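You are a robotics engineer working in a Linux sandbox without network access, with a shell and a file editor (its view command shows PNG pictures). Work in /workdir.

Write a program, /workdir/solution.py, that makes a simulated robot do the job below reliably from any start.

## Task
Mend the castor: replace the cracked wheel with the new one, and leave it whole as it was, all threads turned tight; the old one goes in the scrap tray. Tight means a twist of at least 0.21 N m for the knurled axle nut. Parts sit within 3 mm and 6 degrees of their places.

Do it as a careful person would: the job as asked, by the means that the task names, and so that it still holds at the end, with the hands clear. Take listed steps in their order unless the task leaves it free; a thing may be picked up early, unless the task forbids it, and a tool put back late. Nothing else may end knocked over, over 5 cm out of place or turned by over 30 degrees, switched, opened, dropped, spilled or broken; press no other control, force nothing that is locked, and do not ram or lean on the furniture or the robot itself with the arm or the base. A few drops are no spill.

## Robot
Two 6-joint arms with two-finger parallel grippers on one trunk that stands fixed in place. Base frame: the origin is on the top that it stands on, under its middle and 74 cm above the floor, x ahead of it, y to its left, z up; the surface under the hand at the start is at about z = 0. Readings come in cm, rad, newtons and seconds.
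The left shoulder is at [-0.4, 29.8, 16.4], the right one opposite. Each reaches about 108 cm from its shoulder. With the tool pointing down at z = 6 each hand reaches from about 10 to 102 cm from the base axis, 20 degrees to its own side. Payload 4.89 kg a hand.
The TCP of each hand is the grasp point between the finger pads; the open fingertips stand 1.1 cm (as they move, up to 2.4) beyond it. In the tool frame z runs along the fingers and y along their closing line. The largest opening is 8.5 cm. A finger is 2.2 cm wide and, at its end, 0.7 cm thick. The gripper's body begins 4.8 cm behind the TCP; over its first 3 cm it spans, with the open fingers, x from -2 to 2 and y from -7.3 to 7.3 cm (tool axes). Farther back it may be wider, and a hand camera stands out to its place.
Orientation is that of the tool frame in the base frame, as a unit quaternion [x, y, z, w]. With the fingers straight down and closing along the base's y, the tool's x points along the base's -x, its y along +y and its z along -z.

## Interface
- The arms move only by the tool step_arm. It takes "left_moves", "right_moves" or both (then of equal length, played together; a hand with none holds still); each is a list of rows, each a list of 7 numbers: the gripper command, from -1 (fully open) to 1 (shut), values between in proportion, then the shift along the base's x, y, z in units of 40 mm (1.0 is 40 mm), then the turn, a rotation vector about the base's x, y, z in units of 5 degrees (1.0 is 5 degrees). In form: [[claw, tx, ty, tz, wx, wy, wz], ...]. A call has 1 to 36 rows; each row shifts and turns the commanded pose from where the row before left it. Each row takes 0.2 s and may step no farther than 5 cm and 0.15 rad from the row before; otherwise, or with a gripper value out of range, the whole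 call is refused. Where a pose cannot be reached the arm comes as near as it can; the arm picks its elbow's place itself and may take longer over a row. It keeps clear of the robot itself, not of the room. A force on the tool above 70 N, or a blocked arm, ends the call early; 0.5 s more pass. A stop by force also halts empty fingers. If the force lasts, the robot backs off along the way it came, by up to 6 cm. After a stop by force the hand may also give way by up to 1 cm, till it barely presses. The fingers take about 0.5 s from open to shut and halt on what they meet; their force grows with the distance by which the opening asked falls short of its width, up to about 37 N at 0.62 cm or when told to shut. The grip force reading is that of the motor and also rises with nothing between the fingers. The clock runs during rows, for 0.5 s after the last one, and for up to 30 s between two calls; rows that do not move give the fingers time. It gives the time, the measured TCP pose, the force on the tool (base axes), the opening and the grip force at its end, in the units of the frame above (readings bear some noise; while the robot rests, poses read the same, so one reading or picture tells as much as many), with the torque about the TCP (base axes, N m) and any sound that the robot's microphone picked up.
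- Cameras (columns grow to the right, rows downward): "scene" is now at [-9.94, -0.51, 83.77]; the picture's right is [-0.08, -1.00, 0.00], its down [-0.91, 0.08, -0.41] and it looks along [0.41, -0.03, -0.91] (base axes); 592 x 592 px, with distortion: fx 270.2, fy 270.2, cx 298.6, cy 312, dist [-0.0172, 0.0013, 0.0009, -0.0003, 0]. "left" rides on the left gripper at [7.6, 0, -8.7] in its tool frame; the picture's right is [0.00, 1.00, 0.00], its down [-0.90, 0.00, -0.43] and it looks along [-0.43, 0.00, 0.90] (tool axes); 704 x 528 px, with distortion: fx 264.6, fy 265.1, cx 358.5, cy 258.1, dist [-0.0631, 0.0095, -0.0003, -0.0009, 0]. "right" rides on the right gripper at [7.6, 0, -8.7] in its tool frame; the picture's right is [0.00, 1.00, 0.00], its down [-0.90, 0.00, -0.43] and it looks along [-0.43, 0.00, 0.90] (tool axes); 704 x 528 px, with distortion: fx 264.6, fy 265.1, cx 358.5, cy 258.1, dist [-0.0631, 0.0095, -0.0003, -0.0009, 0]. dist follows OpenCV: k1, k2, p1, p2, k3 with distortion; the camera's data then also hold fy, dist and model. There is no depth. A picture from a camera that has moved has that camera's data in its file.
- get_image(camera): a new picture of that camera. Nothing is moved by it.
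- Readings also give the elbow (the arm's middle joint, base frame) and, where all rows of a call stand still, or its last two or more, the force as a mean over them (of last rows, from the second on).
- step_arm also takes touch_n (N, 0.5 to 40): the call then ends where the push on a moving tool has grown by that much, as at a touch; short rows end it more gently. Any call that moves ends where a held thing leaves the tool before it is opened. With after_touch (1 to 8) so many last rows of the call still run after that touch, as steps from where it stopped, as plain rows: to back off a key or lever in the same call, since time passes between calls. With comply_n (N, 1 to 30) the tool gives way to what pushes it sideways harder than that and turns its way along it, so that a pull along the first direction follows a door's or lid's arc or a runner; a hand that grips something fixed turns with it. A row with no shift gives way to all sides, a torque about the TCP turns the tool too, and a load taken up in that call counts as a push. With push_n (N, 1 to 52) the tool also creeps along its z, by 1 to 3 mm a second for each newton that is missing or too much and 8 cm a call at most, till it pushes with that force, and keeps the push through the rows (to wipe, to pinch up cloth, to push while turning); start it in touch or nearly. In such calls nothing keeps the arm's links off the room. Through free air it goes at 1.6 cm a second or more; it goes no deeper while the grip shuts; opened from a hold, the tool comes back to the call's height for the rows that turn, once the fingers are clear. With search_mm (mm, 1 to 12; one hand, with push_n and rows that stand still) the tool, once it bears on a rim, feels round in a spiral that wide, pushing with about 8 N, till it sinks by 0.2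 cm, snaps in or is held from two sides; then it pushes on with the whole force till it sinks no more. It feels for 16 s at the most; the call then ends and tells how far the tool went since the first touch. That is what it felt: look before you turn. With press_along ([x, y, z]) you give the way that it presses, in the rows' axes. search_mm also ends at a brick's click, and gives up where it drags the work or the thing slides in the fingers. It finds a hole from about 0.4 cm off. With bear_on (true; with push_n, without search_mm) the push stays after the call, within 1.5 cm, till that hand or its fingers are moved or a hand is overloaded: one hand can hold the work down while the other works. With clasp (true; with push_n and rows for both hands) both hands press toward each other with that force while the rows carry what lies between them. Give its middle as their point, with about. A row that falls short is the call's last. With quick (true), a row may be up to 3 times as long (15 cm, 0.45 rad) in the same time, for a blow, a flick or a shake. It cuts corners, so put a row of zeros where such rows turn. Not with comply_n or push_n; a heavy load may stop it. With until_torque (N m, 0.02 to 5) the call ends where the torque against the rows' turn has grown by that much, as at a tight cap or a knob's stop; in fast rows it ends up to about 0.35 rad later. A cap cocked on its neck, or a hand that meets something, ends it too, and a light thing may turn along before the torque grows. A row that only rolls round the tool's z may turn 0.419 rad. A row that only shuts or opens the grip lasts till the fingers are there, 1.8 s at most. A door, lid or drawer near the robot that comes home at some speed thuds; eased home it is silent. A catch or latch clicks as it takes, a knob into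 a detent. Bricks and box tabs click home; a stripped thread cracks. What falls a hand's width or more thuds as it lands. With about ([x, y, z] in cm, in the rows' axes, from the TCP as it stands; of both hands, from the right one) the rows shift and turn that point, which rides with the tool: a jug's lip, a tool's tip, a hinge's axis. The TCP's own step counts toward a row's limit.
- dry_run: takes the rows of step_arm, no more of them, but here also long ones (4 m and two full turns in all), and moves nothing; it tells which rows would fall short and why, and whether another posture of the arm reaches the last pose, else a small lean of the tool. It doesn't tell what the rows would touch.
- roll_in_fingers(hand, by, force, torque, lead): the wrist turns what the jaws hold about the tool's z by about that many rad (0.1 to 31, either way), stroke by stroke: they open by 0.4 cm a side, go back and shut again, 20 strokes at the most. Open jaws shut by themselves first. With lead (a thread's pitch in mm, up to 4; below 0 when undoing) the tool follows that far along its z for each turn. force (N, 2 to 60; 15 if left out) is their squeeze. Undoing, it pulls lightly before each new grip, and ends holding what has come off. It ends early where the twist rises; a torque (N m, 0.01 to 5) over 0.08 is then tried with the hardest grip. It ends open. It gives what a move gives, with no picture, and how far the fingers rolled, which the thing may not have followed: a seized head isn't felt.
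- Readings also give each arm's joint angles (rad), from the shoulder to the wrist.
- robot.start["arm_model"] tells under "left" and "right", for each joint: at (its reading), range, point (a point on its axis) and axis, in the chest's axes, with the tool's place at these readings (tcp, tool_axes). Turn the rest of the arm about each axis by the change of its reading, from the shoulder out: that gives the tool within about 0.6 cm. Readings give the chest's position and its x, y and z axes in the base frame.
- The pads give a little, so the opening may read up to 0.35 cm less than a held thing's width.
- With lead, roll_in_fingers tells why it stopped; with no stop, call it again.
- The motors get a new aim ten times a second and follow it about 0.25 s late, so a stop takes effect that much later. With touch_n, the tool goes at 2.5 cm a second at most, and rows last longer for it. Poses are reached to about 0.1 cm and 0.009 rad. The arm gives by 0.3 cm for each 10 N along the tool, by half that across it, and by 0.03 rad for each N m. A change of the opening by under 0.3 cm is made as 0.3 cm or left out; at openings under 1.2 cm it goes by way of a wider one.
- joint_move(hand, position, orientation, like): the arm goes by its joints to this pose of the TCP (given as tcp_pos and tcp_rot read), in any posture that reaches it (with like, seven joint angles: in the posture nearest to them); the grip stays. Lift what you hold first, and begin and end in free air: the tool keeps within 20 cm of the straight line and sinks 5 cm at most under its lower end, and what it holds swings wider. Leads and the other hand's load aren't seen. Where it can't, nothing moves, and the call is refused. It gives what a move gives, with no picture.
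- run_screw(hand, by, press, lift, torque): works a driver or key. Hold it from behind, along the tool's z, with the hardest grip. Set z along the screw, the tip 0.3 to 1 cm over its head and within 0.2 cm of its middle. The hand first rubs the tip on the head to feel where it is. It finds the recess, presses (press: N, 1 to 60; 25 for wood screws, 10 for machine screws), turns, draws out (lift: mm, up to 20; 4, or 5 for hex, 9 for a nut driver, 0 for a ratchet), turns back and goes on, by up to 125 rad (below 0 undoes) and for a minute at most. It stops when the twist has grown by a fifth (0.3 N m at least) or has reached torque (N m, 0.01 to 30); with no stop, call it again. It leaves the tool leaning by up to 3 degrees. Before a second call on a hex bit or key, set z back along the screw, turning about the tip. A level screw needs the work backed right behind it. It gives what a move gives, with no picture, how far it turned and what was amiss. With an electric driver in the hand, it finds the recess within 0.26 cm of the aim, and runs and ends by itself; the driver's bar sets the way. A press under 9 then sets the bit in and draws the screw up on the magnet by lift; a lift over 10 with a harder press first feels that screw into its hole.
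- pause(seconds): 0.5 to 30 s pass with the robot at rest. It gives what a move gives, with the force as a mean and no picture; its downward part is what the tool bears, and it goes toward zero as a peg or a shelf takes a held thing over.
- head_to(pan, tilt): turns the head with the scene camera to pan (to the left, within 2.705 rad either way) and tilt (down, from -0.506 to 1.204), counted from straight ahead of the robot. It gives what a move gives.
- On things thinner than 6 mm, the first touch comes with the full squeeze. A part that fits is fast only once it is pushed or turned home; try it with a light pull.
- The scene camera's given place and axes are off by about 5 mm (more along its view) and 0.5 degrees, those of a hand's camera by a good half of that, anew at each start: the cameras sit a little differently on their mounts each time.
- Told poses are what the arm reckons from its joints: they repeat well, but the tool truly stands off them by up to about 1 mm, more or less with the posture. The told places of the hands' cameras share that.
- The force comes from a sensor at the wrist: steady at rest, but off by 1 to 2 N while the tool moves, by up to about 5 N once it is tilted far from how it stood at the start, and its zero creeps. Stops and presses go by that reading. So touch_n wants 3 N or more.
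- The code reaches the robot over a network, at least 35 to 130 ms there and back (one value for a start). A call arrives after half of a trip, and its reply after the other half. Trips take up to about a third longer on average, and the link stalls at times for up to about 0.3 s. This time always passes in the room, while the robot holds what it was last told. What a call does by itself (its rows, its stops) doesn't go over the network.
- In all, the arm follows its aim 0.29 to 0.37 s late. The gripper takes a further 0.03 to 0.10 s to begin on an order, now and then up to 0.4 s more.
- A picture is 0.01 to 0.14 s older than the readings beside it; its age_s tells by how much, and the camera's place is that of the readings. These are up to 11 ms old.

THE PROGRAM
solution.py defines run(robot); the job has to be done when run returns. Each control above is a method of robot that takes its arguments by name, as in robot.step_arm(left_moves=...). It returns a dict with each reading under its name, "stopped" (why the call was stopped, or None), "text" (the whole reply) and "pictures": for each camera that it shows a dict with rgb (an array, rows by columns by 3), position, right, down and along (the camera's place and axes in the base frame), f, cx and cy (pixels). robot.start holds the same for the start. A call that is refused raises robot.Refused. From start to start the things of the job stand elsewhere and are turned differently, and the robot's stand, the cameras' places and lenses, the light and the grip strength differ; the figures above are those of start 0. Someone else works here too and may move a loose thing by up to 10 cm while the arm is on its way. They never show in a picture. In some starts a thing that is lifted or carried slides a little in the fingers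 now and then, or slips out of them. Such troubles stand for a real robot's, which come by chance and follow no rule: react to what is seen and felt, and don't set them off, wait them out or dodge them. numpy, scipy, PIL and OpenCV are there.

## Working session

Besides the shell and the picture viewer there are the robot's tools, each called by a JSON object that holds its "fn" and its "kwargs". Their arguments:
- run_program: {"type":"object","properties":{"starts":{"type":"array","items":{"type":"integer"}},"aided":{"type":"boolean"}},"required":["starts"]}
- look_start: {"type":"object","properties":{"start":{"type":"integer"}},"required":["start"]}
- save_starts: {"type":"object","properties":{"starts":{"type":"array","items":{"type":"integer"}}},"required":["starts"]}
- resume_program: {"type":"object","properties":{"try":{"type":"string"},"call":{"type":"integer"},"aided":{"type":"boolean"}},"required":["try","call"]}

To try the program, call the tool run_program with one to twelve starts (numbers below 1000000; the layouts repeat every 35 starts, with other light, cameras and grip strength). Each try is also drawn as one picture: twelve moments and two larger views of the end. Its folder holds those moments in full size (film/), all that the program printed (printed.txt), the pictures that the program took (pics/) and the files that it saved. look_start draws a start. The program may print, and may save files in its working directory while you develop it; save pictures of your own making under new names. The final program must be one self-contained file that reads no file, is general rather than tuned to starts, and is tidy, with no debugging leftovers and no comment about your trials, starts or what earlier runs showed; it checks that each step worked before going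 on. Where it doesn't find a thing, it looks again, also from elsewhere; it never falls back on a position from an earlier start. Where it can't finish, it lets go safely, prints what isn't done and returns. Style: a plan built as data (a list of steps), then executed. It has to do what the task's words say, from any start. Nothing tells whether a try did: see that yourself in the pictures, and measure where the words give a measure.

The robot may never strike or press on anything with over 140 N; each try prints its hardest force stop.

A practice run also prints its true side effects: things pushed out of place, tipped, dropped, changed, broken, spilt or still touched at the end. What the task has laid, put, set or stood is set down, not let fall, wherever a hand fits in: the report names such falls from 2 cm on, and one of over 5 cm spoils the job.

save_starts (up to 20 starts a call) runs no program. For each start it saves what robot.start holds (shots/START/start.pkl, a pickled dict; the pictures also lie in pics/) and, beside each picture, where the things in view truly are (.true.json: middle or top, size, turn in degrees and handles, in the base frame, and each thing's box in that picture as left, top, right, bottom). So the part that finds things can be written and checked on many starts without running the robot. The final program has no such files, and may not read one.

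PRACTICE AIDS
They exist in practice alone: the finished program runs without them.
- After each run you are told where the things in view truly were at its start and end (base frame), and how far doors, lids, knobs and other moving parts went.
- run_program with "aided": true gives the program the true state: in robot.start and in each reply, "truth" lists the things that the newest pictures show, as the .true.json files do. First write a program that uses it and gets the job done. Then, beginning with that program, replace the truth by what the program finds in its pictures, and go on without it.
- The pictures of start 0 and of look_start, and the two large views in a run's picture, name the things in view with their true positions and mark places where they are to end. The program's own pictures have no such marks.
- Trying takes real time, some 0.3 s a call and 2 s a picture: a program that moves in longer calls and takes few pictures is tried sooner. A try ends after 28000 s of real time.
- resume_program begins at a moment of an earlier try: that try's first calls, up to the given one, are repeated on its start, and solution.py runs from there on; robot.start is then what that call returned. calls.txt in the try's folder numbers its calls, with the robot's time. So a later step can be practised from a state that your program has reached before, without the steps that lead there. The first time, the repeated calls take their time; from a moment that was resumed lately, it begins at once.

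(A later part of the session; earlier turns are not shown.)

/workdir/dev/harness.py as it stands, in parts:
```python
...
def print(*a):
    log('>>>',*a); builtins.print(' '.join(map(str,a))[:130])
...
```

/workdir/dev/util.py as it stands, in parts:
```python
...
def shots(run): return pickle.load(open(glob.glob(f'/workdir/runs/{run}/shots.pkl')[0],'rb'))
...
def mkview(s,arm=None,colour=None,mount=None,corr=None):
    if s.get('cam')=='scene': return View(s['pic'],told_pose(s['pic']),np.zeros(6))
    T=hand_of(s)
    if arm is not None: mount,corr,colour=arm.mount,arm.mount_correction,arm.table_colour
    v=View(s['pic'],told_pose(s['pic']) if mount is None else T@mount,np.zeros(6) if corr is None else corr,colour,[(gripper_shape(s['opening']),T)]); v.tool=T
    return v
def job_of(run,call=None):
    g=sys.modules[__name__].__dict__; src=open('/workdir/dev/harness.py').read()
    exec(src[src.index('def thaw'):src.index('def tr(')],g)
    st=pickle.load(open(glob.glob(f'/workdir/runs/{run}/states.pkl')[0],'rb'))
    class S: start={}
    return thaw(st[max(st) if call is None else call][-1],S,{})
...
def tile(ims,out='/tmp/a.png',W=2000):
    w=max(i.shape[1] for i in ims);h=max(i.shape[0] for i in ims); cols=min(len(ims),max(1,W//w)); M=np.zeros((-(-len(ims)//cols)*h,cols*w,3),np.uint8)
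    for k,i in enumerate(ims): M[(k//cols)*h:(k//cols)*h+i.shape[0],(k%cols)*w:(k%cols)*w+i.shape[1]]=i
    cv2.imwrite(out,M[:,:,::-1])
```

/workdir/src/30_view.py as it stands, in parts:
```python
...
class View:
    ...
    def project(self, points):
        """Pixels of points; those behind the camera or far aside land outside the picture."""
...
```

```bash
cd /workdir && head -c 29000 src/60_job.py
```

```text
# ---------------------------------------------------------------- the job

CRUISE = 18.0            # TCP height at which a held part clears the castor
HIGH = 32.0              # TCP height at which the hand clears everything on the table
AXLE_TIP = 11.65
PITCH = 0.125
STROKE = 5.2             # turn of the wrist between two grips on the nut
TIGHT = 0.21             # N m
PLAY = 1.3               # how much wider than a part the jaws open for it
AGREEMENT = 0.35         # share of a shape's edges that a picture must bear out
FAINT = 0.25             # the same where the shape's place is known beforehand

# Shifts and turns with which a part is tried when it catches on the axle or on a pin.
NUDGES = [(0, 0, 0), (-0.08, 0, 0), (0.08, 0, 0), (0, 0.08, 0), (0, -0.08, 0), (-0.16, 0, 0), (0.16, 0, 0),
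          (0, 0, 0.015), (0, 0, -0.015), (-0.28, 0, 0), (0.28, 0, 0)]


class Job:
    def __init__(self, robot):
        self.robot = robot
        self.arms = {side: Arm(robot, side) for side in ("left", "right")}
        self.arm = None
        self.table = Table()
        self.parts = make_parts()
        self.tray = Part("scrap tray", tray_shape(), is_round=False, place="table")
        self.castor = None
        self.first_views, self.bad_places = [], []
        self.held = self.in_hand = None

    # ------------------------------------------------------------ what is where

    def seat(self, part):
        return raised(self.castor, part.seat)

    def place_castor(self, where):
        self.castor = where
        for part in self.parts.values():
            if part.place == "seat":
                part.where = self.seat(part)

    def things(self, but=None):
        """Shape and pose of all that is known to stand on the table."""
        return [(MAST, np.eye(4)), (FRAME, self.castor)] + [
            (thing.shape, thing.where) for thing in [self.tray, *self.parts.values()]
            if thing is not but and thing.where is not None and thing.place not in ("hand", "lost")]

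    def whole_castor(self):
        return castor_shape([part for part in self.parts.values() if part.place == "seat"])

    def overview(self):
        picture = self.robot.get_image(camera="scene")["pictures"]["scene"]
        return View(picture, told_pose(picture), np.zeros(6))

    def look(self):
        view = self.arm.look()
        if self.held:
            view.blockers.append((self.held.shape.padded(0.3), self.arm.hand @ self.in_hand))
        return view

    def refine(self, thing, view, guess):
        """Fits a thing that lies level to a view: its pose, and how well they agree."""
        spread = (0.5, 0.5, 1e-6 if thing.is_round else 0.1)
        return align(thing.shape, [view], lambda v: guess @ level(v[0], v[1], 0, v[2]), spread,
                     24 if thing is self.tray else 12, self.things(but=thing))

    def locate(self, thing, view, radius=16.0):
        """Looks for a thing on the table, within radius of its last place; None if the view doesn't show it."""
        middle, others = self.castor if thing.where is None else thing.where, self.things(but=thing)
        step = np.clip(thing.shape.points[:, 1].max() / 5, 0.3, 0.6)
        guesses = [guess for _, guess in search(thing.shape, [view], middle[:2, 3], radius,
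                                                turns(1 if thing.is_round else 48), step, count=4)]
        best, best_merit = None, 0.0
        for guess in guesses + ([] if thing.where is None else [thing.where]):
            if all(distance(guess, where) > 3 for _, where in others):
                where, share = self.refine(thing, view, guess)
                colours = colour_fit(thing.shape, [view], where, others)
                merit = share * colours - 0.002 * distance(where, middle)
                if share > AGREEMENT and colours > 0.75 and merit > best_merit:
                    best, best_merit = where, merit
        return best

    def lookouts(self, thing):
        """Goes from one high place to the next, the nearest to a thing's last place first; gives their views."""
        last = self.castor if thing.where is None else thing.where
        spots = [self.arm.from_polar(self.arm.polar(self.castor)[0] + aside, reach, HIGH, roll)
                 for aside, reach, roll in ((0, 35, 0), (0.7, 46, 0), (-0.7, 46, 0), (0, 35, 1.6), (0, 35, -1.6),
                                            (-0.7, 46, 2.8), (0.7, 46, 2.8), (0, 35, 2.8))]
        for spot in sorted(spots, key=lambda spot: distance(spot, last)):
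            if self.arm.reaches(self.route(spot)):
                self.travel(spot)
                yield self.look()

    def hunt(self, thing):
        """Searches the whole table for a thing that stands on it."""
        for view in self.lookouts(thing):
            where = self.locate(thing, view, radius=60.0)
            if where is not None:
                thing.where = where
                return self.table.note(view, self.things())
        raise Trouble(f"the {thing.name} is nowhere to be seen")

    def shows_on_seat(self, part, views):
        others, spread = self.things(but=part), (0.05, 0.05, 0.05, 1e-6 if part.is_round else 0.01)
        where, share = align(part.shape, views, lambda v: self.seat(part) @ level(*v), spread, 0, others)
        return (share * colour_fit(part.shape, views, where, others, surroundings=False) > 0.3
                and abs(where[2, 3] - part.seat) < 0.25)

    def inspect(self, part, middle):
        """Looks from three sides for a part that lies anyhow near a place; tells whether it is there."""
        views = []
        rolls = sorted((-2.1, 0, 2.1), key=lambda roll: roll * -self.arm.polar(self.arm.aim)[3])
        for roll in rolls:
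            over = [self.arm.rolled(at_height(middle, z), roll) for z in (CRUISE, HIGH)]
            over += [self.arm.rolled(at_height(self.castor, HIGH), roll)]
            self.travel(self.best_pose(over, self.arm.opening, wanted=1.0))
            views.append(self.look())
        if self.shows_on_seat(part, views):
            part.place, part.where = "seat", self.seat(part)
            return True
        on_axle = [at_height(self.castor, z) for z in np.arange(part.seat, AXLE_TIP, 0.3)]
        where = find_fallen(part, views, resting_spots(middle, 14.0, self.things()), self.things(), on_axle)
        if where is None:
            return False
        upright, flat = tilt_of(where) < 0.15, level(*where[:3, 3], yaw_of(where))
        if upright and distance(where, self.castor) < 0.4:
            part.place, part.where = "axle", level(*self.castor[:2, 3], max(where[2, 3], part.seat), yaw_of(where))
        elif upright and where[2, 3] < 0.2:
            part.place, part.where = "table", at_height(flat, 0)
        else:
            part.place, part.where = "astray", flat if tilt_of(where) < 0.08 else where
        return True

    def find(self, part):
        """Finds a part that has fallen, or isn't where it was."""
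        self.arm.jaws(8.5)
        if self.inspect(part, part.where):
            return
        for view in self.lookouts(part):
            rough = find_fallen(part, [view], resting_spots(part.where, 45.0, []), self.things())
            if rough is not None and self.inspect(part, rough):
                return
        raise Trouble(f"the {part.name} is nowhere to be seen")

    # ------------------------------------------------------------ moving about

    def gap(self, hands, opening, but=None):
        """How near the hand comes to anything at these poses."""
        points = np.vstack([carry(hand, hand_points(round(opening, 1))) for hand in hands])
        unknown = spatial.cKDTree(self.table.unknown(self.things()))
        return min(unknown.query(points[points[:, 2] < Table.TALL, :2], distance_upper_bound=5)[0].min(initial=5),
                   *(shape.gap(carry(inverse(where), points)) for shape, where in self.things(but)))

    def route(self, goal):
        """Up, across and down to a pose; across at the lowest height that is clear."""
        start = self.arm.aim
        count = int(distance(start, goal) / 4 + abs(self.arm.polar(goal)[3] - self.arm.polar(start)[3]) / 0.4) + 1
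        for height in (CRUISE, HIGH):
            ends = [at_height(end, max(end[2, 3], height)) for end in (start, goal)]
            arc = self.arm.arc(*ends, count)
            if count == 1 or self.gap(arc[:-1], self.arm.opening) > 1.5:
                break
        return [ends[0], *arc, goal]

    def travel(self, goal):
        up, *arc, down = self.route(goal)
        if up[2, 3] > self.arm.hand[2, 3] + 0.5:
            self.arm.move(up)
        self.arm.move(*arc)
        if down[2, 3] < self.arm.hand[2, 3] - 0.5:
            self.arm.move(down)

    def best_pose(self, poses, opening, but=None, wanted=2.5):
        """The first of the hand's poses that it reaches and that leaves it the wanted room, else the roomiest."""
        tight, barred = [], []

        def in_reach(hand):
            if len(barred) > 15 or any(alike(hand, other) for other in barred):
                return False
            if self.arm.reaches(self.route(hand)):
                return True
            barred.append(hand)
            return False

        for hand in poses:
            way_in = [hand @ level(0, 0, back) for back in (4, 2, 0)]
            way_in[:0] = [at_height(way_in[0], z) for z in np.arange(CRUISE, way_in[0][2, 3], -3.0)]
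            gap = self.gap(way_in, opening, but)
            if gap >= wanted and in_reach(hand):
                return hand
            if 0 < gap < wanted:
                tight.append((gap, hand))
        for _, hand in sorted(tight, key=lambda entry: -entry[0]):
            if in_reach(hand):
                return hand
        raise Trouble("no pose with room for the hand is in reach")

    def yaws_at(self, place):
        """All the hand's yaws at a place, the nearest to the castor's first."""
        rolls = np.linspace(-2.8, 2.8, 29)
        plain = self.arm.polar(level(*place, yaw_of(self.castor)))[3]
        return [yaw_of(self.arm.rolled(level(*place), roll)) for roll in rolls[np.abs(rolls - plain).argsort()]]

    # ------------------------------------------------------------ getting ready

    def find_castor(self):
        """Finds the castor roughly, and with it the arm that is to work."""
        pan, tilt = self.robot.start["head pan, tilt"]
        self.first_views = [arm.look() for arm in self.arms.values()]
        for aside in (0.0, 0.4, -0.4):
            if aside:
                self.robot.head_to(pan=pan + aside, tilt=tilt - 0.1)
            self.first_views.append(self.overview())
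            found = search(self.whole_castor(), self.first_views[-1:], (35, 0), 60, turns(48), step=0.6)
            if found and found[0][0] > 0.55:
                self.place_castor(found[0][1])
                self.arm = self.arms["left" if self.castor[1, 3] > 0 else "right"]
                return
        raise Trouble("the castor is nowhere to be seen")

    def park_other_arm(self):
        arm = next(arm for arm in self.arms.values() if arm is not self.arm)
        lifted, heading = raised(arm.aim, 6), -arm.sign * 0.8
        arm.move(lifted, *arm.arc(lifted, arm.from_polar(heading, 32, 60, 0)),
                 arm.from_polar(heading, 45, 92, 0) @ leaning(-np.pi / 2))

    def survey(self):
        """Looks over the table from above the castor."""
        lifted = at_height(self.arm.aim, max(self.arm.aim[2, 3], HIGH + 2))
        self.arm.move(lifted, *self.arm.arc(lifted, at_height(self.castor, HIGH)))
        view, whole = self.look(), self.whole_castor()
        found = search(whole, [view], self.castor[:2, 3], 8, turns(96), step=0.3)
        if not found:
            raise Trouble("the hand's camera doesn't show the castor")
        self.place_castor(align(whole, [view], lambda v: found[0][1] @ level(v[0], v[1], 0, v[2]), (1, 1, 0.1))[0])
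        loose = (self.tray, self.parts["new wheel"])
        for thing in loose:
            thing.where = self.locate(thing, view, radius=55.0)
        for seen in [*self.first_views, view, self.overview()]:
            self.table.note(seen, self.things())
        for thing in loose:
            if thing.where is None:
                self.hunt(thing)

    def measure_castor(self):
        """Fits the castor's place and the camera's mount together to views from four sides."""
        views = []
        for roll in (2.34, 0.78, -0.78, -2.34):
            self.travel(self.arm.rolled(at_height(self.castor, CRUISE), roll))
            views.append(self.look())
        rough, mount = raised(self.castor, AXLE_TIP), self.arm.mount_correction

        def placing(values):
            mount[:] = values[:6]
            return rough @ pose((*values[6:8], 0), values[8:]) @ level(0, 0, -AXLE_TIP)

        fitted, share = align(self.whole_castor(), views, placing,
                              [0.3] * 3 + [0.008] * 3 + [0.5, 0.5, 0.004, 0.004, 0.05], span=18)
        if share < 0.45:
            raise Trouble("the close views of the castor don't agree")
        self.place_castor(level(*carry(fitted, AXLE_TIP * UP)[:2], 0, yaw_of(fitted)))

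    # ------------------------------------------------------------ holding a part

    def jaws_fit(self, part):
        return -0.45 < self.arm.opening - part.width < 0.25

    def grip(self, part):
        self.arm.jaws(0)
        if not self.jaws_fit(part):
            self.arm.jaws(part.width + PLAY)
            part.place = "lost"
            raise Trouble(f"the jaws didn't shut on the {part.name}")
        self.held, part.place = part, "hand"
        self.in_hand = inverse(self.arm.hand) @ part.where
        if part.is_round:
            axis = self.in_hand[:3, 2]
            self.in_hand[:3, :3] = leaning(np.arctan2(axis[0], axis[2]))[:3, :3]

    def let_go(self, place, where):
        part, self.held = self.held, None
        part.place, part.where = place, where
        self.arm.jaws(part.width + PLAY)

    def check_hold(self):
        """Measures how the part lies in the hand; its height and tilt change only if it has plainly slid."""
        part, view, last = self.held, self.arm.look(), self.arm.hand @ self.in_hand
        twist = 1e-6 if part.is_round else 0.03

        def fitted(swing, sink, tilt):
            guess = last @ part.pinch @ leaning(swing) @ inverse(part.pinch)
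            return align(part.shape, [view], about(guess, part.pinch), (0.3, 0.3, sink, tilt, tilt, twist), span=18)

        still, fits = fitted(0, 1e-6, 1e-6), [fitted(0, 0.4, 0.02)]
        if fits[0][1] < 0.5:
            fits += [fitted(swing, 0.4, 0.04) for swing in (0.15, -0.15, 0.35, -0.35, 0.6, -0.6)]
        where, share = max(fits, key=lambda fit: fit[1] ** 2 * len(outline(view, part.shape, fit[0])[0]))
        slide = inverse(last @ part.pinch) @ where @ part.pinch
        if share < still[1] + 0.17 or (abs(slide[2, 3]) < 0.22 and tilt_of(slide) < 0.035):
            where, share = still
        if share < FAINT or not self.jaws_fit(part):
            raise Trouble(f"the {part.name} isn't seen in the hand")
        self.in_hand = inverse(self.arm.hand) @ where

    def holds_square(self):
        """Whether the part lies in the hand well enough to go on the axle."""
        off = self.in_hand @ self.held.grip
        return tilt_of(off) < 0.07 and abs(np.sin(yaw_of(off))) < 0.2 and (np.abs(off[:3, 3]) < (0.8, 0.8, 0.45)).all()

    def hand_for(self, where):
        """The hand's pose that brings the held part to this pose, or as near to level as the hand can lean."""
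        axis = self.in_hand[:3, 2]
        lean = -np.arctan2(axis[0], axis[2])
        if self.held.two_sided and lean < -1.4:
            lean += np.pi
        yaw = yaw_of(where) - (0 if self.held.is_round else yaw_of(leaning(lean) @ self.in_hand))
        turned = level(0, 0, 0, yaw) @ leaning(np.clip(lean, -0.4, 0.8) if abs(lean) > 0.07 else 0)
        points = carry(turned @ self.in_hand, self.held.shape.surface())
        origin = carry(turned, self.in_hand[:3, 3])
        if abs(lean) > 0.07:
            origin[2] = points[:, 2].min()
        return level(*(where[:3, 3] - origin)) @ turned

    def lower_round(self, part, hand):
        """Lowers the open fingers round a part; for a thin one, until they feel what it lies on."""
        if part.bite < 0.15:
            touched = self.arm.feel(self.arm.aim @ level(0, 0, (inverse(self.arm.aim) @ hand)[2, 3] - 0.4), step=0.1)
            too_high = self.arm.hand[2, 3] - hand[2, 3]
            self.arm.move(raised(self.arm.aim, 0.2 if touched else 0.0))
        else:
            self.arm.feel(self.arm.aim @ level(0, 0, (inverse(self.arm.aim) @ hand)[2, 3]), step=0.3)
            too_high = self.arm.hand[2, 3] - hand[2, 3]
        if too_high > 0.3:
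            part.place = "lost"
            raise Trouble(f"the fingers met something above the {part.name}")

    def reach_round(self, part, yaw):
        """Brings the open fingers round a part that is on the axle."""
        hand = level(*(part.where @ part.grip)[:3, 3], yaw)
        self.arm.jaws(part.width + PLAY)
        self.travel(at_height(hand, CRUISE))
        self.arm.settle(at_height(hand, max(hand[2, 3] + part.height - part.bite, AXLE_TIP) + 0.5))
        self.lower_round(part, hand)

    def take_off(self, part):
        self.reach_round(part, yaw_of(part.where) + (self.arm.sign * np.pi / 2 if part.bite < 0.15 else 0))
        self.grip(part)
        self.draw_off()

    def draw_off(self):
        if self.arm.feel_to_height(AXLE_TIP + 0.8 + self.held.grip[2, 3], step=0.5, force=15):
            raise Trouble(f"the {self.held.name} sticks on the axle")
        self.arm.go_to_height(CRUISE)
        self.check_hold()

    def grips(self, part, yaws, leans):
        """The hand's poses that pinch a part where it lies, with the lower fingertip corner just clear."""
        pinch = (part.where @ part.pinch)[:3, 3]
        depth = (part.height - part.bite) / 2
        for lean, yaw in itertools.product(leans, yaws):
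            inward = np.clip(0.5 * depth / max(abs(np.sin(lean)), 1e-6), 0.5, 1.1)
            upward = (depth - inward * abs(np.sin(lean))) / np.cos(lean)
            yield (level(*pinch, yaw) @ leaning(lean)
                   @ level(np.sign(lean) * (inward - 1.1), 0, fingertip(part.width) - upward))

    def best_grip(self, part):
        """An upright grip if there is room for one, else a leaning one."""
        if part.is_round and tilt_of(part.where) < 0.08:
            yaws = self.yaws_at(part.where[:3, 3])
        else:
            x, y = part.where[:2, 2] if part.is_round else part.where[:2, 1] @ ((0, -1), (1, 0))
            yaws = [yaw for yaw in np.arctan2(y, x) + turns(2)
                    if abs(self.arm.polar(level(*part.where[:3, 3], yaw))[3]) < Arm.ROLL_LIMIT]
        for leans, wanted in (((0,), 1.5), ((0.2, -0.2, 0.4, -0.4, 0.6, 0.8), 0.4)):
            try:
                return self.best_pose(self.grips(part, yaws, leans), part.width + PLAY, part, wanted)
            except Trouble:
                continue
        raise Trouble(f"the hand can't get at the {part.name}")

    def look_again(self, part):
        """Measures a part on the table anew; gives how it has moved."""
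        view = self.look()
        where = self.locate(part, view)
        if where is None:
            part.place = "lost"
            raise Trouble(f"the {part.name} isn't where it was")
        moved, part.where = where @ inverse(part.where), where
        self.table.note(view, self.things())
        return moved

    def pick_up(self, part):
        self.arm.jaws(part.width + PLAY)
        hand = self.best_grip(part)
        self.travel(at_height(hand @ level(0, 0, 4), CRUISE))
        for back in (4, part.height - part.bite + 1.1):
            if part.place == "table":
                before, hand = hand, self.look_again(part) @ hand
                if distance(hand, before) > 1.0:
                    raise Trouble(f"the {part.name} has moved")
            self.arm.move(hand @ level(0, 0, back))
        self.arm.settle(hand @ level(0, 0, part.height - part.bite + 0.5))
        self.lower_round(part, hand)
        self.grip(part)
        if self.arm.feel(self.arm.aim @ level(0, 0, 3), step=0.5, force=12):
            raise Trouble(f"the {part.name} is caught")
        self.arm.go_to_height(CRUISE)
        self.check_hold()

    def take(self, part):
        """Gets a part into the hand from wherever it is."""
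        if part.place == "lost":
            self.find(part)
        if part.place in ("seat", "axle"):
            (self.unscrew if part.name == "nut" else self.take_off)(part)
        elif part.place != "hand":
            self.pick_up(part)

    def take_square(self, part):
        """Takes a part; one that lies askew in the hand is put down and taken afresh."""
        for _ in range(3):
            self.take(part)
            if self.holds_square():
                return
            self.put_on_table(part)
        raise Trouble(f"the {part.name} doesn't come to lie square in the hand")

    # ------------------------------------------------------------ putting a part somewhere

    def set_down(self, where, place):
        """Lowers the held part until it stands, lets go of it and sees that it lies there."""
        hand, part = self.hand_for(where), self.held
        self.arm.move(raised(hand, 5.5))
        touched = (self.arm.feel_to_height(hand[2, 3] + 0.8, step=0.5)
                   or self.arm.feel_to_height(hand[2, 3] - 1.0, step=0.15))
        if not touched or self.arm.hand[2, 3] - hand[2, 3] > 0.9:
            raise Trouble(f"the {part.name} didn't come to stand where it should")
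        self.let_go("lost", where)
        self.arm.go_to_height(CRUISE)
        where, share = self.refine(part, self.look(), where)
        if share < 0.5:
            raise Trouble(f"the {part.name} isn't seen where it was put")
        part.place, part.where = place, where

    def free_places(self, part):
        """Poses for a part on bare table with room round them, the handiest first."""
        grips = self.table.cells[::2, ::2].reshape(-1, 3)
        reach = np.hypot(*(grips[:, :2] - self.arm.base).T)
        grips = grips[(reach > 29) & (reach < 68) & (grips[:, 0] > 14)]
        turned = level(0, 0, 0, yaw_of(self.castor)) @ level(-part.grip_x, 0, 0)
        footprint = np.vstack([np.zeros(3), carry(turned, part.shape.points[::8])])
        clear, from_high = self.table.room(self.things(), grips[:, None] + footprint)
        cost = np.hypot(*(grips[:, :2] - self.castor[:2, 3]).T)
        cost += 6 * np.maximum(5.5 - clear.min(axis=1), 0) + 6 * np.maximum(14 - from_high[:, 0], 0)
        usable = (clear.min(axis=1) > 3) & (from_high[:, 0] > 11)
        return [level(*grip) @ turned for grip in grips[usable][cost[usable].argsort()]]

    def is_bare(self, view, part, where):
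        around = np.mgrid[-2:2.1:1, -2:2.1:1, 0:1].reshape(3, -1).T
        points = (carry(where, part.shape.points[::8] * (1, 1, 0))[:, None] + around).reshape(-1, 3)
        points = points[view.sees(points, self.things())]
        return (view.likeness("table", points) < 0.3).sum() <= 0.01 * len(points)

    def put_on_table(self, part):
        first = len(self.bad_places)
        for where in self.free_places(part):
            if len(self.bad_places) > first + 10:
                break
            if any(distance(where, other) < 6 for other in self.bad_places):
                continue
            self.bad_places.append(where)
            hand = self.hand_for(where)
            if self.gap([raised(hand, 1.0)], part.width + PLAY) > 0.5 and self.arm.reaches(self.route(hand)):
                self.travel(at_height(hand, CRUISE))
                self.check_hold()
                if self.is_bare(self.look(), part, where):
                    self.set_down(where, "table")
                    return self.bad_places.clear()
        raise Trouble(f"there is no free place for the {part.name}")

    def lay_aside(self, part):
        if part.place == "lost":
            self.find(part)
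        if part.place != "table":
            self.take(part)
            self.put_on_table(part)

    def scrap(self, part):
        self.take_square(part)
        spots = [(self.tray.where @ level(x, y, 0.4) @ part.grip)[:3, 3]
                 for x, y in itertools.product((0, -1.3, 1.3), repeat=2)]
        hand = self.best_pose([level(*spot, yaw) for spot in spots for yaw in self.yaws_at(spot)[:21:3]],
                              part.width + PLAY, wanted=1.5)
        self.travel(at_height(hand, CRUISE))
        self.check_hold()
        where = self.locate(self.tray, self.look())
        if where is None:
            self.hunt(self.tray)
            raise Trouble("the scrap tray wasn't where it had been")
        moved, self.tray.where = (where - self.tray.where)[:2, 3], where
        if np.hypot(*moved) > 1.5:
            raise Trouble("the scrap tray has moved")
        self.set_down(level(*(hand[:2, 3] + moved), 0.4, yaw_of(hand)), "tray")

    def thread_on(self, part, depth, yaw):
        """Brings the held part over the axle and lowers it until its foot is at this height."""
        goal = level(*self.castor[:2, 3], depth, yaw)
        self.travel(at_height(self.hand_for(goal), CRUISE))
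        self.check_hold()
        if not self.holds_square():
            raise Trouble(f"the {part.name} has slid in the fingers")
        self.arm.settle(raised(self.hand_for(goal), AXLE_TIP + 0.5 - depth))
        for x, y, turn in NUDGES:
            hand = self.hand_for(goal @ level(x, y, 0, turn))
            self.arm.move(at_height(hand, self.arm.aim[2, 3]))
            if not self.arm.feel_to_height(hand[2, 3] - 0.7, force=6):
                break
            if self.arm.hand[2, 3] - hand[2, 3] < 0.35:
                return
            self.arm.move(raised(self.arm.aim, 0.4))
        raise Trouble(f"the {part.name} didn't go down the axle")

    def leave_on_seat(self, part):
        self.let_go("lost", self.seat(part))
        self.arm.go_to_height(CRUISE)
        if not self.shows_on_seat(part, [self.look()]):
            raise Trouble(f"the {part.name} isn't seen on its seat")
        part.place = "seat"

    def fit(self, part):
        if part.place == "lost":
            self.find(part)
        if part.place != "seat":
            self.take_square(part)
            self.thread_on(part, part.seat, yaw_of(self.castor))
            self.leave_on_seat(part)

    # ------------------------------------------------------------ the thread

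    def turn_nut(self, nut, angle, **options):
        """One stroke, in which the hand gives way to the nut's travel; tells whether the twist ended it."""
        travel = max(angle / (2 * np.pi) * PITCH, nut.seat + nut.grip[2, 3] - 0.2 - self.arm.aim[2, 3])
        self.arm.move(raised(self.arm.aim, travel / 2))
        seated = self.arm.roll(angle, **options)
        if not seated:
            self.arm.move(raised(self.arm.aim, travel / 2))
            nut.where = raised(nut.where, travel)
        return seated

    def nut_is_loose(self):
        """A light pull, which a nut on its thread doesn't follow."""
        before = self.arm.aim
        if not self.arm.feel(raised(before, 0.7), step=0.1, force=5):
            return True
        self.arm.move(before)
        return False

    def regrip(self, nut, roll):
        self.let_go("axle", nut.where)
        self.arm.roll(roll - self.arm.polar(self.arm.aim)[3])
        self.grip(nut)

    def unscrew(self, nut):
        self.reach_round(nut, yaw_of(self.arm.rolled(self.castor, -STROKE / 2)))
        self.grip(nut)
        for _ in range(12):
            self.turn_nut(nut, STROKE)
            if self.nut_is_loose():
                return self.draw_off()
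            self.regrip(nut, -STROKE / 2)
        raise Trouble("the nut doesn't come off")

    def screw_on(self, nut):
        """Starts the nut on its thread and runs it half way down."""
        self.take_square(nut)
        self.thread_on(nut, AXLE_TIP - 0.2, yaw_of(self.arm.rolled(self.castor, STROKE / 2)))
        nut.where = at_height(self.castor, AXLE_TIP - 0.2)
        self.arm.move(raised(self.arm.aim, -0.1))
        self.turn_nut(nut, -STROKE, until_torque=0.15)
        if self.nut_is_loose():
            raise Trouble("the nut didn't take the thread")
        for _ in range(3):
            self.regrip(nut, STROKE / 2)
            self.turn_nut(nut, -STROKE, until_torque=0.15)
        self.let_go("axle", nut.where)

    def turn_home(self):
        """Turns in small steps until the twist is ample or the fingers have slid; tells whether the nut is tight."""
        twists = [0.0]
        while len(twists) < 30 and min(twists[-2:]) < 2 * TIGHT:
            self.arm.roll(-0.04)
            twists.append(self.arm.reading("torque")[2])
        return np.minimum(twists[1:], twists[:-1]).max() > 1.4 * TIGHT

    def tighten(self, nut):
        if nut.place == "
```

```bash
cd /workdir && tail -n 25 src/60_job.py; cat src/70_plan.py; cat dev/harness.py; cat dev/util.py dev/ed.py; cat dev/r.py
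```

```text
    # ------------------------------------------------------------ ends, good or bad

    def recover(self):
        """After trouble: sees whether the part is still in the hand, and lifts the hand clear."""
        self.arm.rest()
        self.arm.aim = start = self.arm.hand
        if self.held and not self.jaws_fit(self.held):
            self.held.place, self.held.where, self.held = "lost", start @ self.in_hand, None
        if start[2, 3] < CRUISE - 1 and self.arm.feel_to_height(CRUISE, step=0.5, force=12) and self.held:
            self.arm.move(start)
            self.let_go("lost", start @ self.in_hand)
            self.arm.go_to_height(CRUISE)

    def withdraw(self):
        self.arm.go_to_height(HIGH)

    def put_down(self):
        if self.held:
            self.put_on_table(self.held)

    def lower_and_open(self):
        if self.held:
            self.arm.feel_to_height(0, step=0.5)
            self.let_go("lost", self.arm.hand @ self.in_hand)
            self.arm.go_to_height(CRUISE)


# ---------------------------------------------------------------- the plan

@dataclass
class Step:
    words: str
    action: Callable
    part: str = None


ABOVE_THE_WHEEL = ["washer", "fork plate", "thread guard", "outer wheel", "brake block"]

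PLAN = [
    Step("find the castor", Job.find_castor),
    Step("park the other arm", Job.park_other_arm),
    Step("find the new wheel and the scrap tray", Job.survey),
    Step("measure the castor", Job.measure_castor),
    *[Step(f"take off the {name}", Job.lay_aside, name) for name in ["nut", *ABOVE_THE_WHEEL]],
    Step("put the cracked wheel in the scrap tray", Job.scrap, "cracked wheel"),
    *[Step(f"fit the {name}", Job.fit, name) for name in ["new wheel", *ABOVE_THE_WHEEL[::-1]]],
    Step("screw on the nut", Job.screw_on, "nut"),
    Step("tighten the nut", Job.tighten, "nut"),
    Step("lift the hand clear", Job.withdraw),
]

GIVING_UP = [
    Step("lift the hand off the work", Job.recover),
    Step("put what is in the hand on the table", Job.put_down),
    Step("let go where the hand is", Job.lower_and_open),
]

TRIES = 8


def carry_out(job, step):
    """Tries a step until it works; tells whether it did."""
    for attempt in range(TRIES):
        try:
            if attempt and job.arm:
                job.recover()
            step.action(job, *([job.parts[step.part]] if step.part else []))
            return True
        except (Trouble, ValueError, job.robot.Refused) as trouble:
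            print(f"Trouble in the step '{step.words}': {trouble}")
    return False


def run(robot):
    job = Job(robot)
    for index, step in enumerate(PLAN):
        if not carry_out(job, step):
            for last_step in GIVING_UP if job.arm else []:
                carry_out(job, last_step)
            print("Not done:", "; ".join(step.words for step in PLAN[index:]))
            return
    print("The castor is mended.")


# ================================================================ dev harness
import pickle, time, traceback, os, builtins
np.set_printoptions(precision=3, suppress=True, linewidth=220)
_LOG=[]
def log(*a):
    if not _LOG: _LOG.append(open('log.txt','w'))
    builtins.print(*a,file=_LOG[0],flush=True)
def print(*a):
    log('>>>',*a); builtins.print(' '.join(map(str,a))[:130])
class Spy:
    """Logs each call."""
    def __init__(s, robot): s.r=robot; s.start=robot.start; s.n=0; s.Refused=robot.Refused; s.side='right'; s.shots=[]; s.tag=''; s.last=robot.start; s.truth={}
    def __getattr__(s, name):
        if name.startswith('__'): raise AttributeError(name)
        f=getattr(s.r,name)
        def call(**kw):
            s.n+=1
            L=f(**kw)
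            for k in kw:
                if k.endswith('_moves'): s.side=k[:-6]
            h=s.side
            for t in L.get('truth') or []: s.truth[t['name']]=t
            if name=='get_image':
                c=kw['camera']; pic=dict(L['pictures'][c]); hh=c if c!='scene' else h
                pic['rgb']=np.asarray(pic['rgb'])[:,:,:3].astype(np.uint8)
                s.shots.append(dict(tag=f'{s.n} {s.tag}',cam=c,pic=pic,p=s.last[hh+'_tcp_pos'],q=s.last[hh+'_tcp_rot'],opening=s.last[hh+'_opening'],truth=L.get('truth')))
                log(f'  #{s.n} image {c} (shot {len(s.shots)-1})')
            elif name=='dry_run':
                if 'every row is in reach' not in L['text']: log(f'  #{s.n} dry',L['text'][:200].replace('\n',' '))
            else:
                s.last=L
                T=pose(L[h+'_tcp_pos'],Rotation.from_quat(L[h+'_tcp_rot']).as_rotvec())@Arm.FLIP
                extra=[l[:150] for l in L['text'].split('\n') if l and not l.startswith(('stops so','stopped','t:','left','right','chest','head','truth'))]
                opts={k:v for k,v in kw.items() if not k.endswith('_moves')}
                if name!='pause': log(f"  #{s.n} t{L['t']:.0f} {h[0]}{len(kw.get(h+'_moves',[]))}",opts or '',L[h+'_tcp_pos'],f'y{yaw_of(T):.3f} t{tilt_of(T):.3f} F',L[h+'_ft_force'],'Tz',L[h+'_torque'][2],'o',L[h+'_opening'],(L['stopped'] or '').split('): ')[-1][:40],extra or '')
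            return L
        return call
_align=align
def align(shape,views,placing,spread,*a,**k):
    first=placing(np.zeros(len(spread))); w,q=_align(shape,views,placing,spread,*a,**k); d=inverse(first)@w
    log('     align',w[:3,3],f'yaw {yaw_of(w):.3f} tilt {tilt_of(w):.3f} agree {q:.2f} change',d[:3,3],turn_of(d))
    return w,q
_search=search
def search(*a,**k):
    f=_search(*a,**k); log('     search',[(round(m,2),np.round(w[:2,3],1).tolist()) for m,w in f]); return f
_colour_fit=colour_fit
def colour_fit(*a,**k):
    f=_colour_fit(*a,**k); log(f'     colours {f:.2f}'); return f
def freeze(o,seen):
    if isinstance(o,Spy): return ('robot',)
    if type(o).__name__ in ('Job','Arm','Table','Part','Shape'):
        if id(o) in seen: return ('ref',id(o))
        seen[id(o)]=1
        return ('obj',id(o),type(o).__name__,{k:freeze(v,seen) for k,v in o.__dict__.items() if k not in('first_views','state')})
    if isinstance(o,dict): return ('dict',{k:freeze(v,seen) for k,v in o.items()})
    if isinstance(o,list): return ('list',[freeze(v,seen) for v in o])
    if isinstance(o,tuple): return ('tuple',[freeze(v,seen) for v in o])
    return ('raw',o.copy() if isinstance(o,np.ndarray) else o)
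def thaw(f,spy,seen):
    k=f[0]
    if k=='robot': return spy
    if k=='ref': return seen[f[1]]
    if k=='obj':
        o=object.__new__(globals()[f[2]]); seen[f[1]]=o
        for a,v in f[3].items(): o.__dict__[a]=thaw(v,spy,seen)
        if f[2]=='Arm': o.state=spy.start
        if f[2]=='Job':
            for n,p in make_parts().items():
                p.place,p.where=o.parts[n].place,o.parts[n].where
                o.parts[n].__dict__.update(p.__dict__)
        return o
    if k=='dict': return {a:thaw(v,spy,seen) for a,v in f[1].items()}
    if k=='list': return [thaw(v,spy,seen) for v in f[1]]
    if k=='tuple': return tuple(thaw(v,spy,seen) for v in f[1])
    return f[1]
def tr(spy,*names):
    for n,t in spy.truth.items():
        if any(k in n for k in names): log('     TRUTH',n,t.get('centre') or t.get('top'),'yaw',t.get('yaw'),'tilt',t.get('tilt'),t.get('foot_top_z'))
STATES={}; CUR=[0]
def mark(job,what):
    spy=job.robot; log('STATE',what,'after call',spy.n); STATES[spy.n]=(CUR[0],what,freeze(job,{}))
def wrap_method(name,before=None,after=None):
    f=getattr(Job,name)
    def g(job,*a,**k):
        if before: before(job,*a)
        try: return f(job,*a,**k)
        finally:
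            if after: after(job,*a)
    setattr(Job,name,g)
def _held(job,*a):
    if job.held: off=job.in_hand@job.held.grip; log('     in hand',off[:3,3],turn_of(off)); tr(job.robot,job.held.name)
def _found(job,part,*a):
    tr(job.robot,part.name); t=[t for n,t in job.robot.truth.items() if part.name in n]
    print('inspect',part.name,part.place,np.round(carry(part.where,(0,0,part.height/2)),1),f'{np.degrees(tilt_of(part.where)):.0f}','true',t and (t[0]['centre'],t[0]['tilt']))
wrap_method('check_hold',after=_held); wrap_method('leave_on_seat',after=lambda j,p,*a:tr(j.robot,p.name))
wrap_method('recover',before=lambda j:mark(j,'recover')); wrap_method('inspect',before=lambda j,*a:mark(j,'inspect'),after=_found)
_carry_out=carry_out
def carry_out(job,step):
    if step in PLAN: CUR[0]=PLAN.index(step)
    job.robot.tag=step.words; mark(job,f'STEP {CUR[0]} {step.words}')
    return _carry_out(job,step)
def resumed(robot,run,call):
    import glob
    spy=Spy(robot); i,what,f=pickle.load(open(glob.glob(f'/workdir/runs/{run}/states.pkl')[0],'rb'))[call]
    job=thaw(f,spy,{}); spy.side=job.arm.side; spy.n=call
    job.arm.rest()
    for a in job.arms.values(): a.state=job.arm.state
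    return spy,job,i,what
def dump(spy):
    pickle.dump(spy.shots,open('shots.pkl','wb')); pickle.dump(STATES,open('states.pkl','wb'))
_run=run
def run(robot):
    spy=Spy(robot)
    try: _run(spy)
    except Exception: log(traceback.format_exc()); builtins.print(traceback.format_exc()[-500:])
    finally: dump(spy)
def go_on(robot,run,call,upto=99,prepare=None):
    spy,job,i,what=resumed(robot,run,call)
    for k in ('bad_places',): job.__dict__.setdefault(k,[])
    for p in job.parts.values():
        if p.place=='axle' and abs(p.where[2,3]-p.seat)<0.05: p.place='seat'
    try:
        if prepare: prepare(job)
        for step in PLAN[i:upto+1]:
            if not carry_out(job,step): print('FAILED',step.words); break
        tr(spy,'')
    except Exception: log(traceback.format_exc()); builtins.print(traceback.format_exc()[-500:])
    finally: dump(spy)
import pickle,glob,sys,json,time
import numpy as np, cv2
from scipy.spatial.transform import Rotation
def load_src(upto='90'):
    g=sys.modules[__name__].__dict__
    exec(compile(''.join(open(f).read() for f in sorted(glob.glob('/workdir/src/*.py')) if f.split('/')[-1][:2]<upto),'src','exec'),g); return g
load_src()
np.set_printoptions(precision=3,suppress=True,linewidth=220)
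def shots(run): return pickle.load(open(glob.glob(f'/workdir/runs/{run}/shots.pkl')[0],'rb'))
def hand_of(s): return pose(s["p"],Rotation.from_quat(s["q"]).as_rotvec())@Arm.FLIP
def mkview(s,arm=None,colour=None,mount=None,corr=None):
    if s.get('cam')=='scene': return View(s['pic'],told_pose(s['pic']),np.zeros(6))
    T=hand_of(s)
    if arm is not None: mount,corr,colour=arm.mount,arm.mount_correction,arm.table_colour
    v=View(s['pic'],told_pose(s['pic']) if mount is None else T@mount,np.zeros(6) if corr is None else corr,colour,[(gripper_shape(s['opening']),T)]); v.tool=T
    return v
def job_of(run,call=None):
    g=sys.modules[__name__].__dict__; src=open('/workdir/dev/harness.py').read()
    exec(src[src.index('def thaw'):src.index('def tr(')],g)
    st=pickle.load(open(glob.glob(f'/workdir/runs/{run}/states.pkl')[0],'rb'))
    class S: start={}
    return thaw(st[max(st) if call is None else call][-1],S,{})
def rectify(v,where,xs,ys,z,res=40,grid=True):
    X,Y=np.meshgrid(np.arange(xs[0],xs[1],1/res),np.arange(ys[1],ys[0],-1/res))
    px=v.project(carry(where,np.stack([X,Y,X*0+z],-1))).astype(np.float32)
    im=np.clip(cv2.remap(v.rgb,px,None,cv2.INTER_CUBIC),0,255).astype(np.uint8)
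    if grid:
        for x in range(int(np.ceil(xs[0])),int(xs[1])+1):
            c=int((x-xs[0])*res); im[::4,min(c,im.shape[1]-1)]=(255,0,255); cv2.putText(im,str(x),(c+2,12),0,0.45,(255,255,0),1)
        for y in range(int(np.ceil(ys[0])),int(ys[1])+1):
            r=int((ys[1]-y)*res); im[min(r,im.shape[0]-1),::4]=(255,0,255); cv2.putText(im,str(y),(2,r-2),0,0.45,(255,255,0),1)
    return im
def overlay(v,shape,where,size=400,tag='',blockers=(),pad=12):
    _,px,_=outline(v,shape,where,blockers); al=v.project(carry(where,shape.points)); al=al[v.inside(al)]
    if not len(al): al=np.array([[0,0],[700,500.]])
    c=(al.min(0)+al.max(0))/2; h=(al.max(0)-al.min(0)).max()/2+pad; k=size/(2*h)
    M=np.array([[k,0,-k*(c[0]-h)],[0,k,-k*(c[1]-h)]]); im=np.clip(cv2.warpAffine(v.rgb,M,(size,size),flags=cv2.INTER_CUBIC),0,255).astype(np.uint8)
    for p in (px-c+h)*k: cv2.circle(im,(int(p[0]*16),int(p[1]*16)),14,(255,0,255),-1,cv2.LINE_AA,4)
    cv2.putText(im,tag,(3,14),0,0.5,(255,255,0),1); return im
def tile(ims,out='/tmp/a.png',W=2000):
    w=max(i.shape[1] for i in ims);h=max(i.shape[0] for i in ims); cols=min(len(ims),max(1,W//w)); M=np.zeros((-(-len(ims)//cols)*h,cols*w,3),np.uint8)
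    for k,i in enumerate(ims): M[(k//cols)*h:(k//cols)*h+i.shape[0],(k%cols)*w:(k%cols)*w+i.shape[1]]=i
    cv2.imwrite(out,M[:,:,::-1])
import re
def sub(path,old,new,count=1):
    path='/workdir/src/'+[f for f in sorted(__import__('os').listdir('/workdir/src')) if f.startswith(path)][0]
    s=open(path).read(); assert s.count(old)>=1,(path,old); open(path,'w').write(s.replace(old,new) if count==0 else s.replace(old,new,count))
def method(path,name,new):
    path='/workdir/src/'+[f for f in sorted(__import__('os').listdir('/workdir/src')) if f.startswith(path)][0]
    s=open(path).read(); a=s.index(f'\n    def {name}(')+1
    m=re.search(r'\n\n(    def |    # ---|    @|\n|$)',s[a:]); b=a+m.start() if m else len(s.rstrip('\n'))
    open(path,'w').write(s[:a]+new.strip('\n')+s[b:] if new else s[:a]+s[b+2:])
def function(path,name,new):
    path='/workdir/src/'+[f for f in sorted(__import__('os').listdir('/workdir/src')) if f.startswith(path)][0]
    s=open(path).read(); a=s.index(f'\ndef {name}(')+1
    m=re.search(r'\n\n\n',s[a:]); b=a+m.start() if m else len(s.rstrip('\n'))
    open(path,'w').write(s[:a]+new.strip('\n')+s[b:] if new else s[:a]+s[b+3:])
def run(robot):
    spy,job,i,what=resumed(robot,'018_start26',22)
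    arm=job.arm
    try:
        arm.jaws(6.0)
        P=arm.from_polar(0.75,45,20,0); log('P',P[:3,3], arm.base)
        job.travel(P)
        for lean,roll in ((-0.6,np.pi-0.3),(-0.75,np.pi-0.3),(-0.9,np.pi-0.3),(-1.05,np.pi-0.3),(-1.2,np.pi-0.3),(0.8,0),(1.0,0),(1.15,0),(1.3,0)):
            H=arm.rolled(P,roll)
            if abs(arm.polar(arm.aim)[3]-roll)>1 : arm.move(arm.rolled(P,arm.polar(arm.aim)[3])); job.travel(H)
            H=H@leaning(lean)
            if not arm.reaches([H,at_height(H,1)]): log('unreachable',lean); 
            arm.move(H)
            pts=carry(at_height(H,0),hand_points(6.0)); z=-pts[:,2].min()
            arm.move(at_height(H,z+2.0)); t=arm.feel_to_height(-0.5,step=0.3)
            log('LEAN',lean,'model touch z %.2f'%z,'real',t,arm.hand[2,3],arm.reading('joint angles'))
            arm.move(H)
        arm.move(arm.rolled(P,0))
        for z in (2.5,18):
          for lean in (0,0.2,0.4,0.6,0.87):
            for roll in (0,0.8,-0.8,1.57,-1.57) if lean else (0,):
                out=''
                for reach in (36,32,30,28,26,24,22,20,18,16,14):
                    b=0.3; G=level(*(arm.base+reach*np.array([np.cos(b),np.sin(b)])),z,b+roll)@leaning(lean)
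                    rows=arm.rows([at_height(G,18),G],step=60,turn=1.5)
                    txt=robot.dry_run(left_moves=rows)['text']
                    far=carry(G,(0,0,24.2)); h=arm.polar(level(*far))[0]; n=np.array([-np.sin(h),np.cos(h),0]); link=np.cross(n,G[:3,2]); link/=np.linalg.norm(link)
                    near=far-10*link; rad=(near[:2]-arm.base)@(np.cos(h),np.sin(h))
                    ok='every row' in txt
                    out+=f" {reach}:{'+' if ok else '-'}({rad:.0f},{near[2]:.0f})"
                    if not ok: break
                log('REACH z',z,'lean',lean,'roll',roll,out[-60:],txt[27:90] if not ok else '')
    except Exception: log(traceback.format_exc())
    dump(spy)
```

```bash
cd /workdir && ls runs | tail -30; ls runs/026_start1 runs/026_start1/film; nproc; free -g
```

```text
016_start0
016_start1
016_start16
016_start26
016_start3
016_start7
017_start3
018_start0
018_start26
018_start7
019_start26
020_start26
021_start26
022_start26
023_start26
024_start26
025_start26
026_start1
026_start14
026_start16
026_start17
026_start2
026_start20
026_start21
026_start24
026_start3
026_start30
026_start34
026_start5
027_start26
runs/026_start1:
calls.txt
film
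film.png
log.txt
pics
printed.txt
shots.pkl
solution.py
states.pkl

runs/026_start1/film:
00_0s.png
01_26s.png
02_50s.png
03_87s.png
04_114s.png
05_162s.png
06_203s.png
07_282s.png
08_349s.png
09_482s.png
10_564s.png
11_651s.png
2
               total        used        free      shared  buff/cache   available
Mem:               3           0           3           0           0           3
Swap:              0           0           0
```

```bash
cd /workdir && cat > /tmp/v.py <<'E'
import sys; sys.path.insert(0,'/workdir/dev')
from util import *
ims=[]
for run,ids,name in (('026_start1',(63,64,65),'guard'),('026_start2',(67,68,69),'plate')):
    S=shots(run); job=job_of(run)
    for i in ids:
        s=S[i]; v=mkview(s,job.arm)
        t=[t for t in s['truth'] if name in t['name']]
        print(run,i,s['p'],t)
        c=np.array(t[0]['centre']) if t else None
        if c is None: continue
        p=v.project(c[None])[0]; h=70
        M=np.array([[4,0,-4*(p[0]-h)],[0,4,-4*(p[1]-h)]]); ims.append(np.clip(cv2.warpAffine(v.rgb,M,(560,560),flags=cv2.INTER_CUBIC),0,255).astype(np.uint8))
tile(ims,W=1700)
E
python3 /tmp/v.py; sed -n '/def tighten/,/^$/p' src/60_job.py
```

```text
026_start1 63 [32.78, -16.38, 18.05] [{'name': 'thread guard', 'centre': [41.3, -12.9, 0.5], 'size': [4.8, 4.6, 1.0], 'yaw': 174.0, 'tilt': 180, 'foot_top_z': [0.0, 1.1]}]
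026_start1 64 [32.77, -16.39, 18.0] [{'name': 'thread guard', 'centre': [41.3, -12.9, 0.5], 'size': [4.8, 4.6, 1.0], 'yaw': 174.0, 'tilt': 180, 'foot_top_z': [0.0, 1.1]}]
026_start1 65 [32.78, -16.4, 18.05] [{'name': 'thread guard', 'centre': [41.3, -12.9, 0.5], 'size': [4.8, 4.6, 1.0], 'yaw': 174.0, 'tilt': 180, 'foot_top_z': [0.0, 1.1]}]
026_start2 67 [35.95, -47.02, 18.01] [{'name': 'fork plate', 'centre': [37.8, -43.4, 1.8], 'size': [3.6, 11.3, 1.6], 'yaw': -52.0, 'tilt': 90, 'foot_top_z': [0.0, 3.6]}]
026_start2 68 [35.96, -47.03, 17.99] [{'name': 'fork plate', 'centre': [37.8, -43.4, 1.8], 'size': [3.6, 11.3, 1.6], 'yaw': -52.0, 'tilt': 90, 'foot_top_z': [0.0, 3.6]}]
026_start2 69 [35.96, -47.04, 17.96] [{'name': 'fork plate', 'centre': [37.8, -43.4, 1.8], 'size': [3.6, 11.3, 1.6], 'yaw': -52.0, 'tilt': 90, 'foot_top_z': [0.0, 3.6]}]
    def tighten(self, nut):
        if nut.place == "lost":
            self.find(nut)
            if nut.place != "seat":
                self.screw_on(nut)
        self.reach_round(nut, yaw_of(self.arm.rolled(self.castor, STROKE / 2)))
        self.grip(nut)
        for _ in range(12):
            if self.turn_nut(nut, -STROKE, per_row=0.1, until_torque=0.12):
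                self.regrip(nut, 1.0)
                if self.turn_home():
                    return self.leave_on_seat(nut)
            self.regrip(nut, STROKE / 2)
        raise Trouble("the nut doesn't get tight")
```

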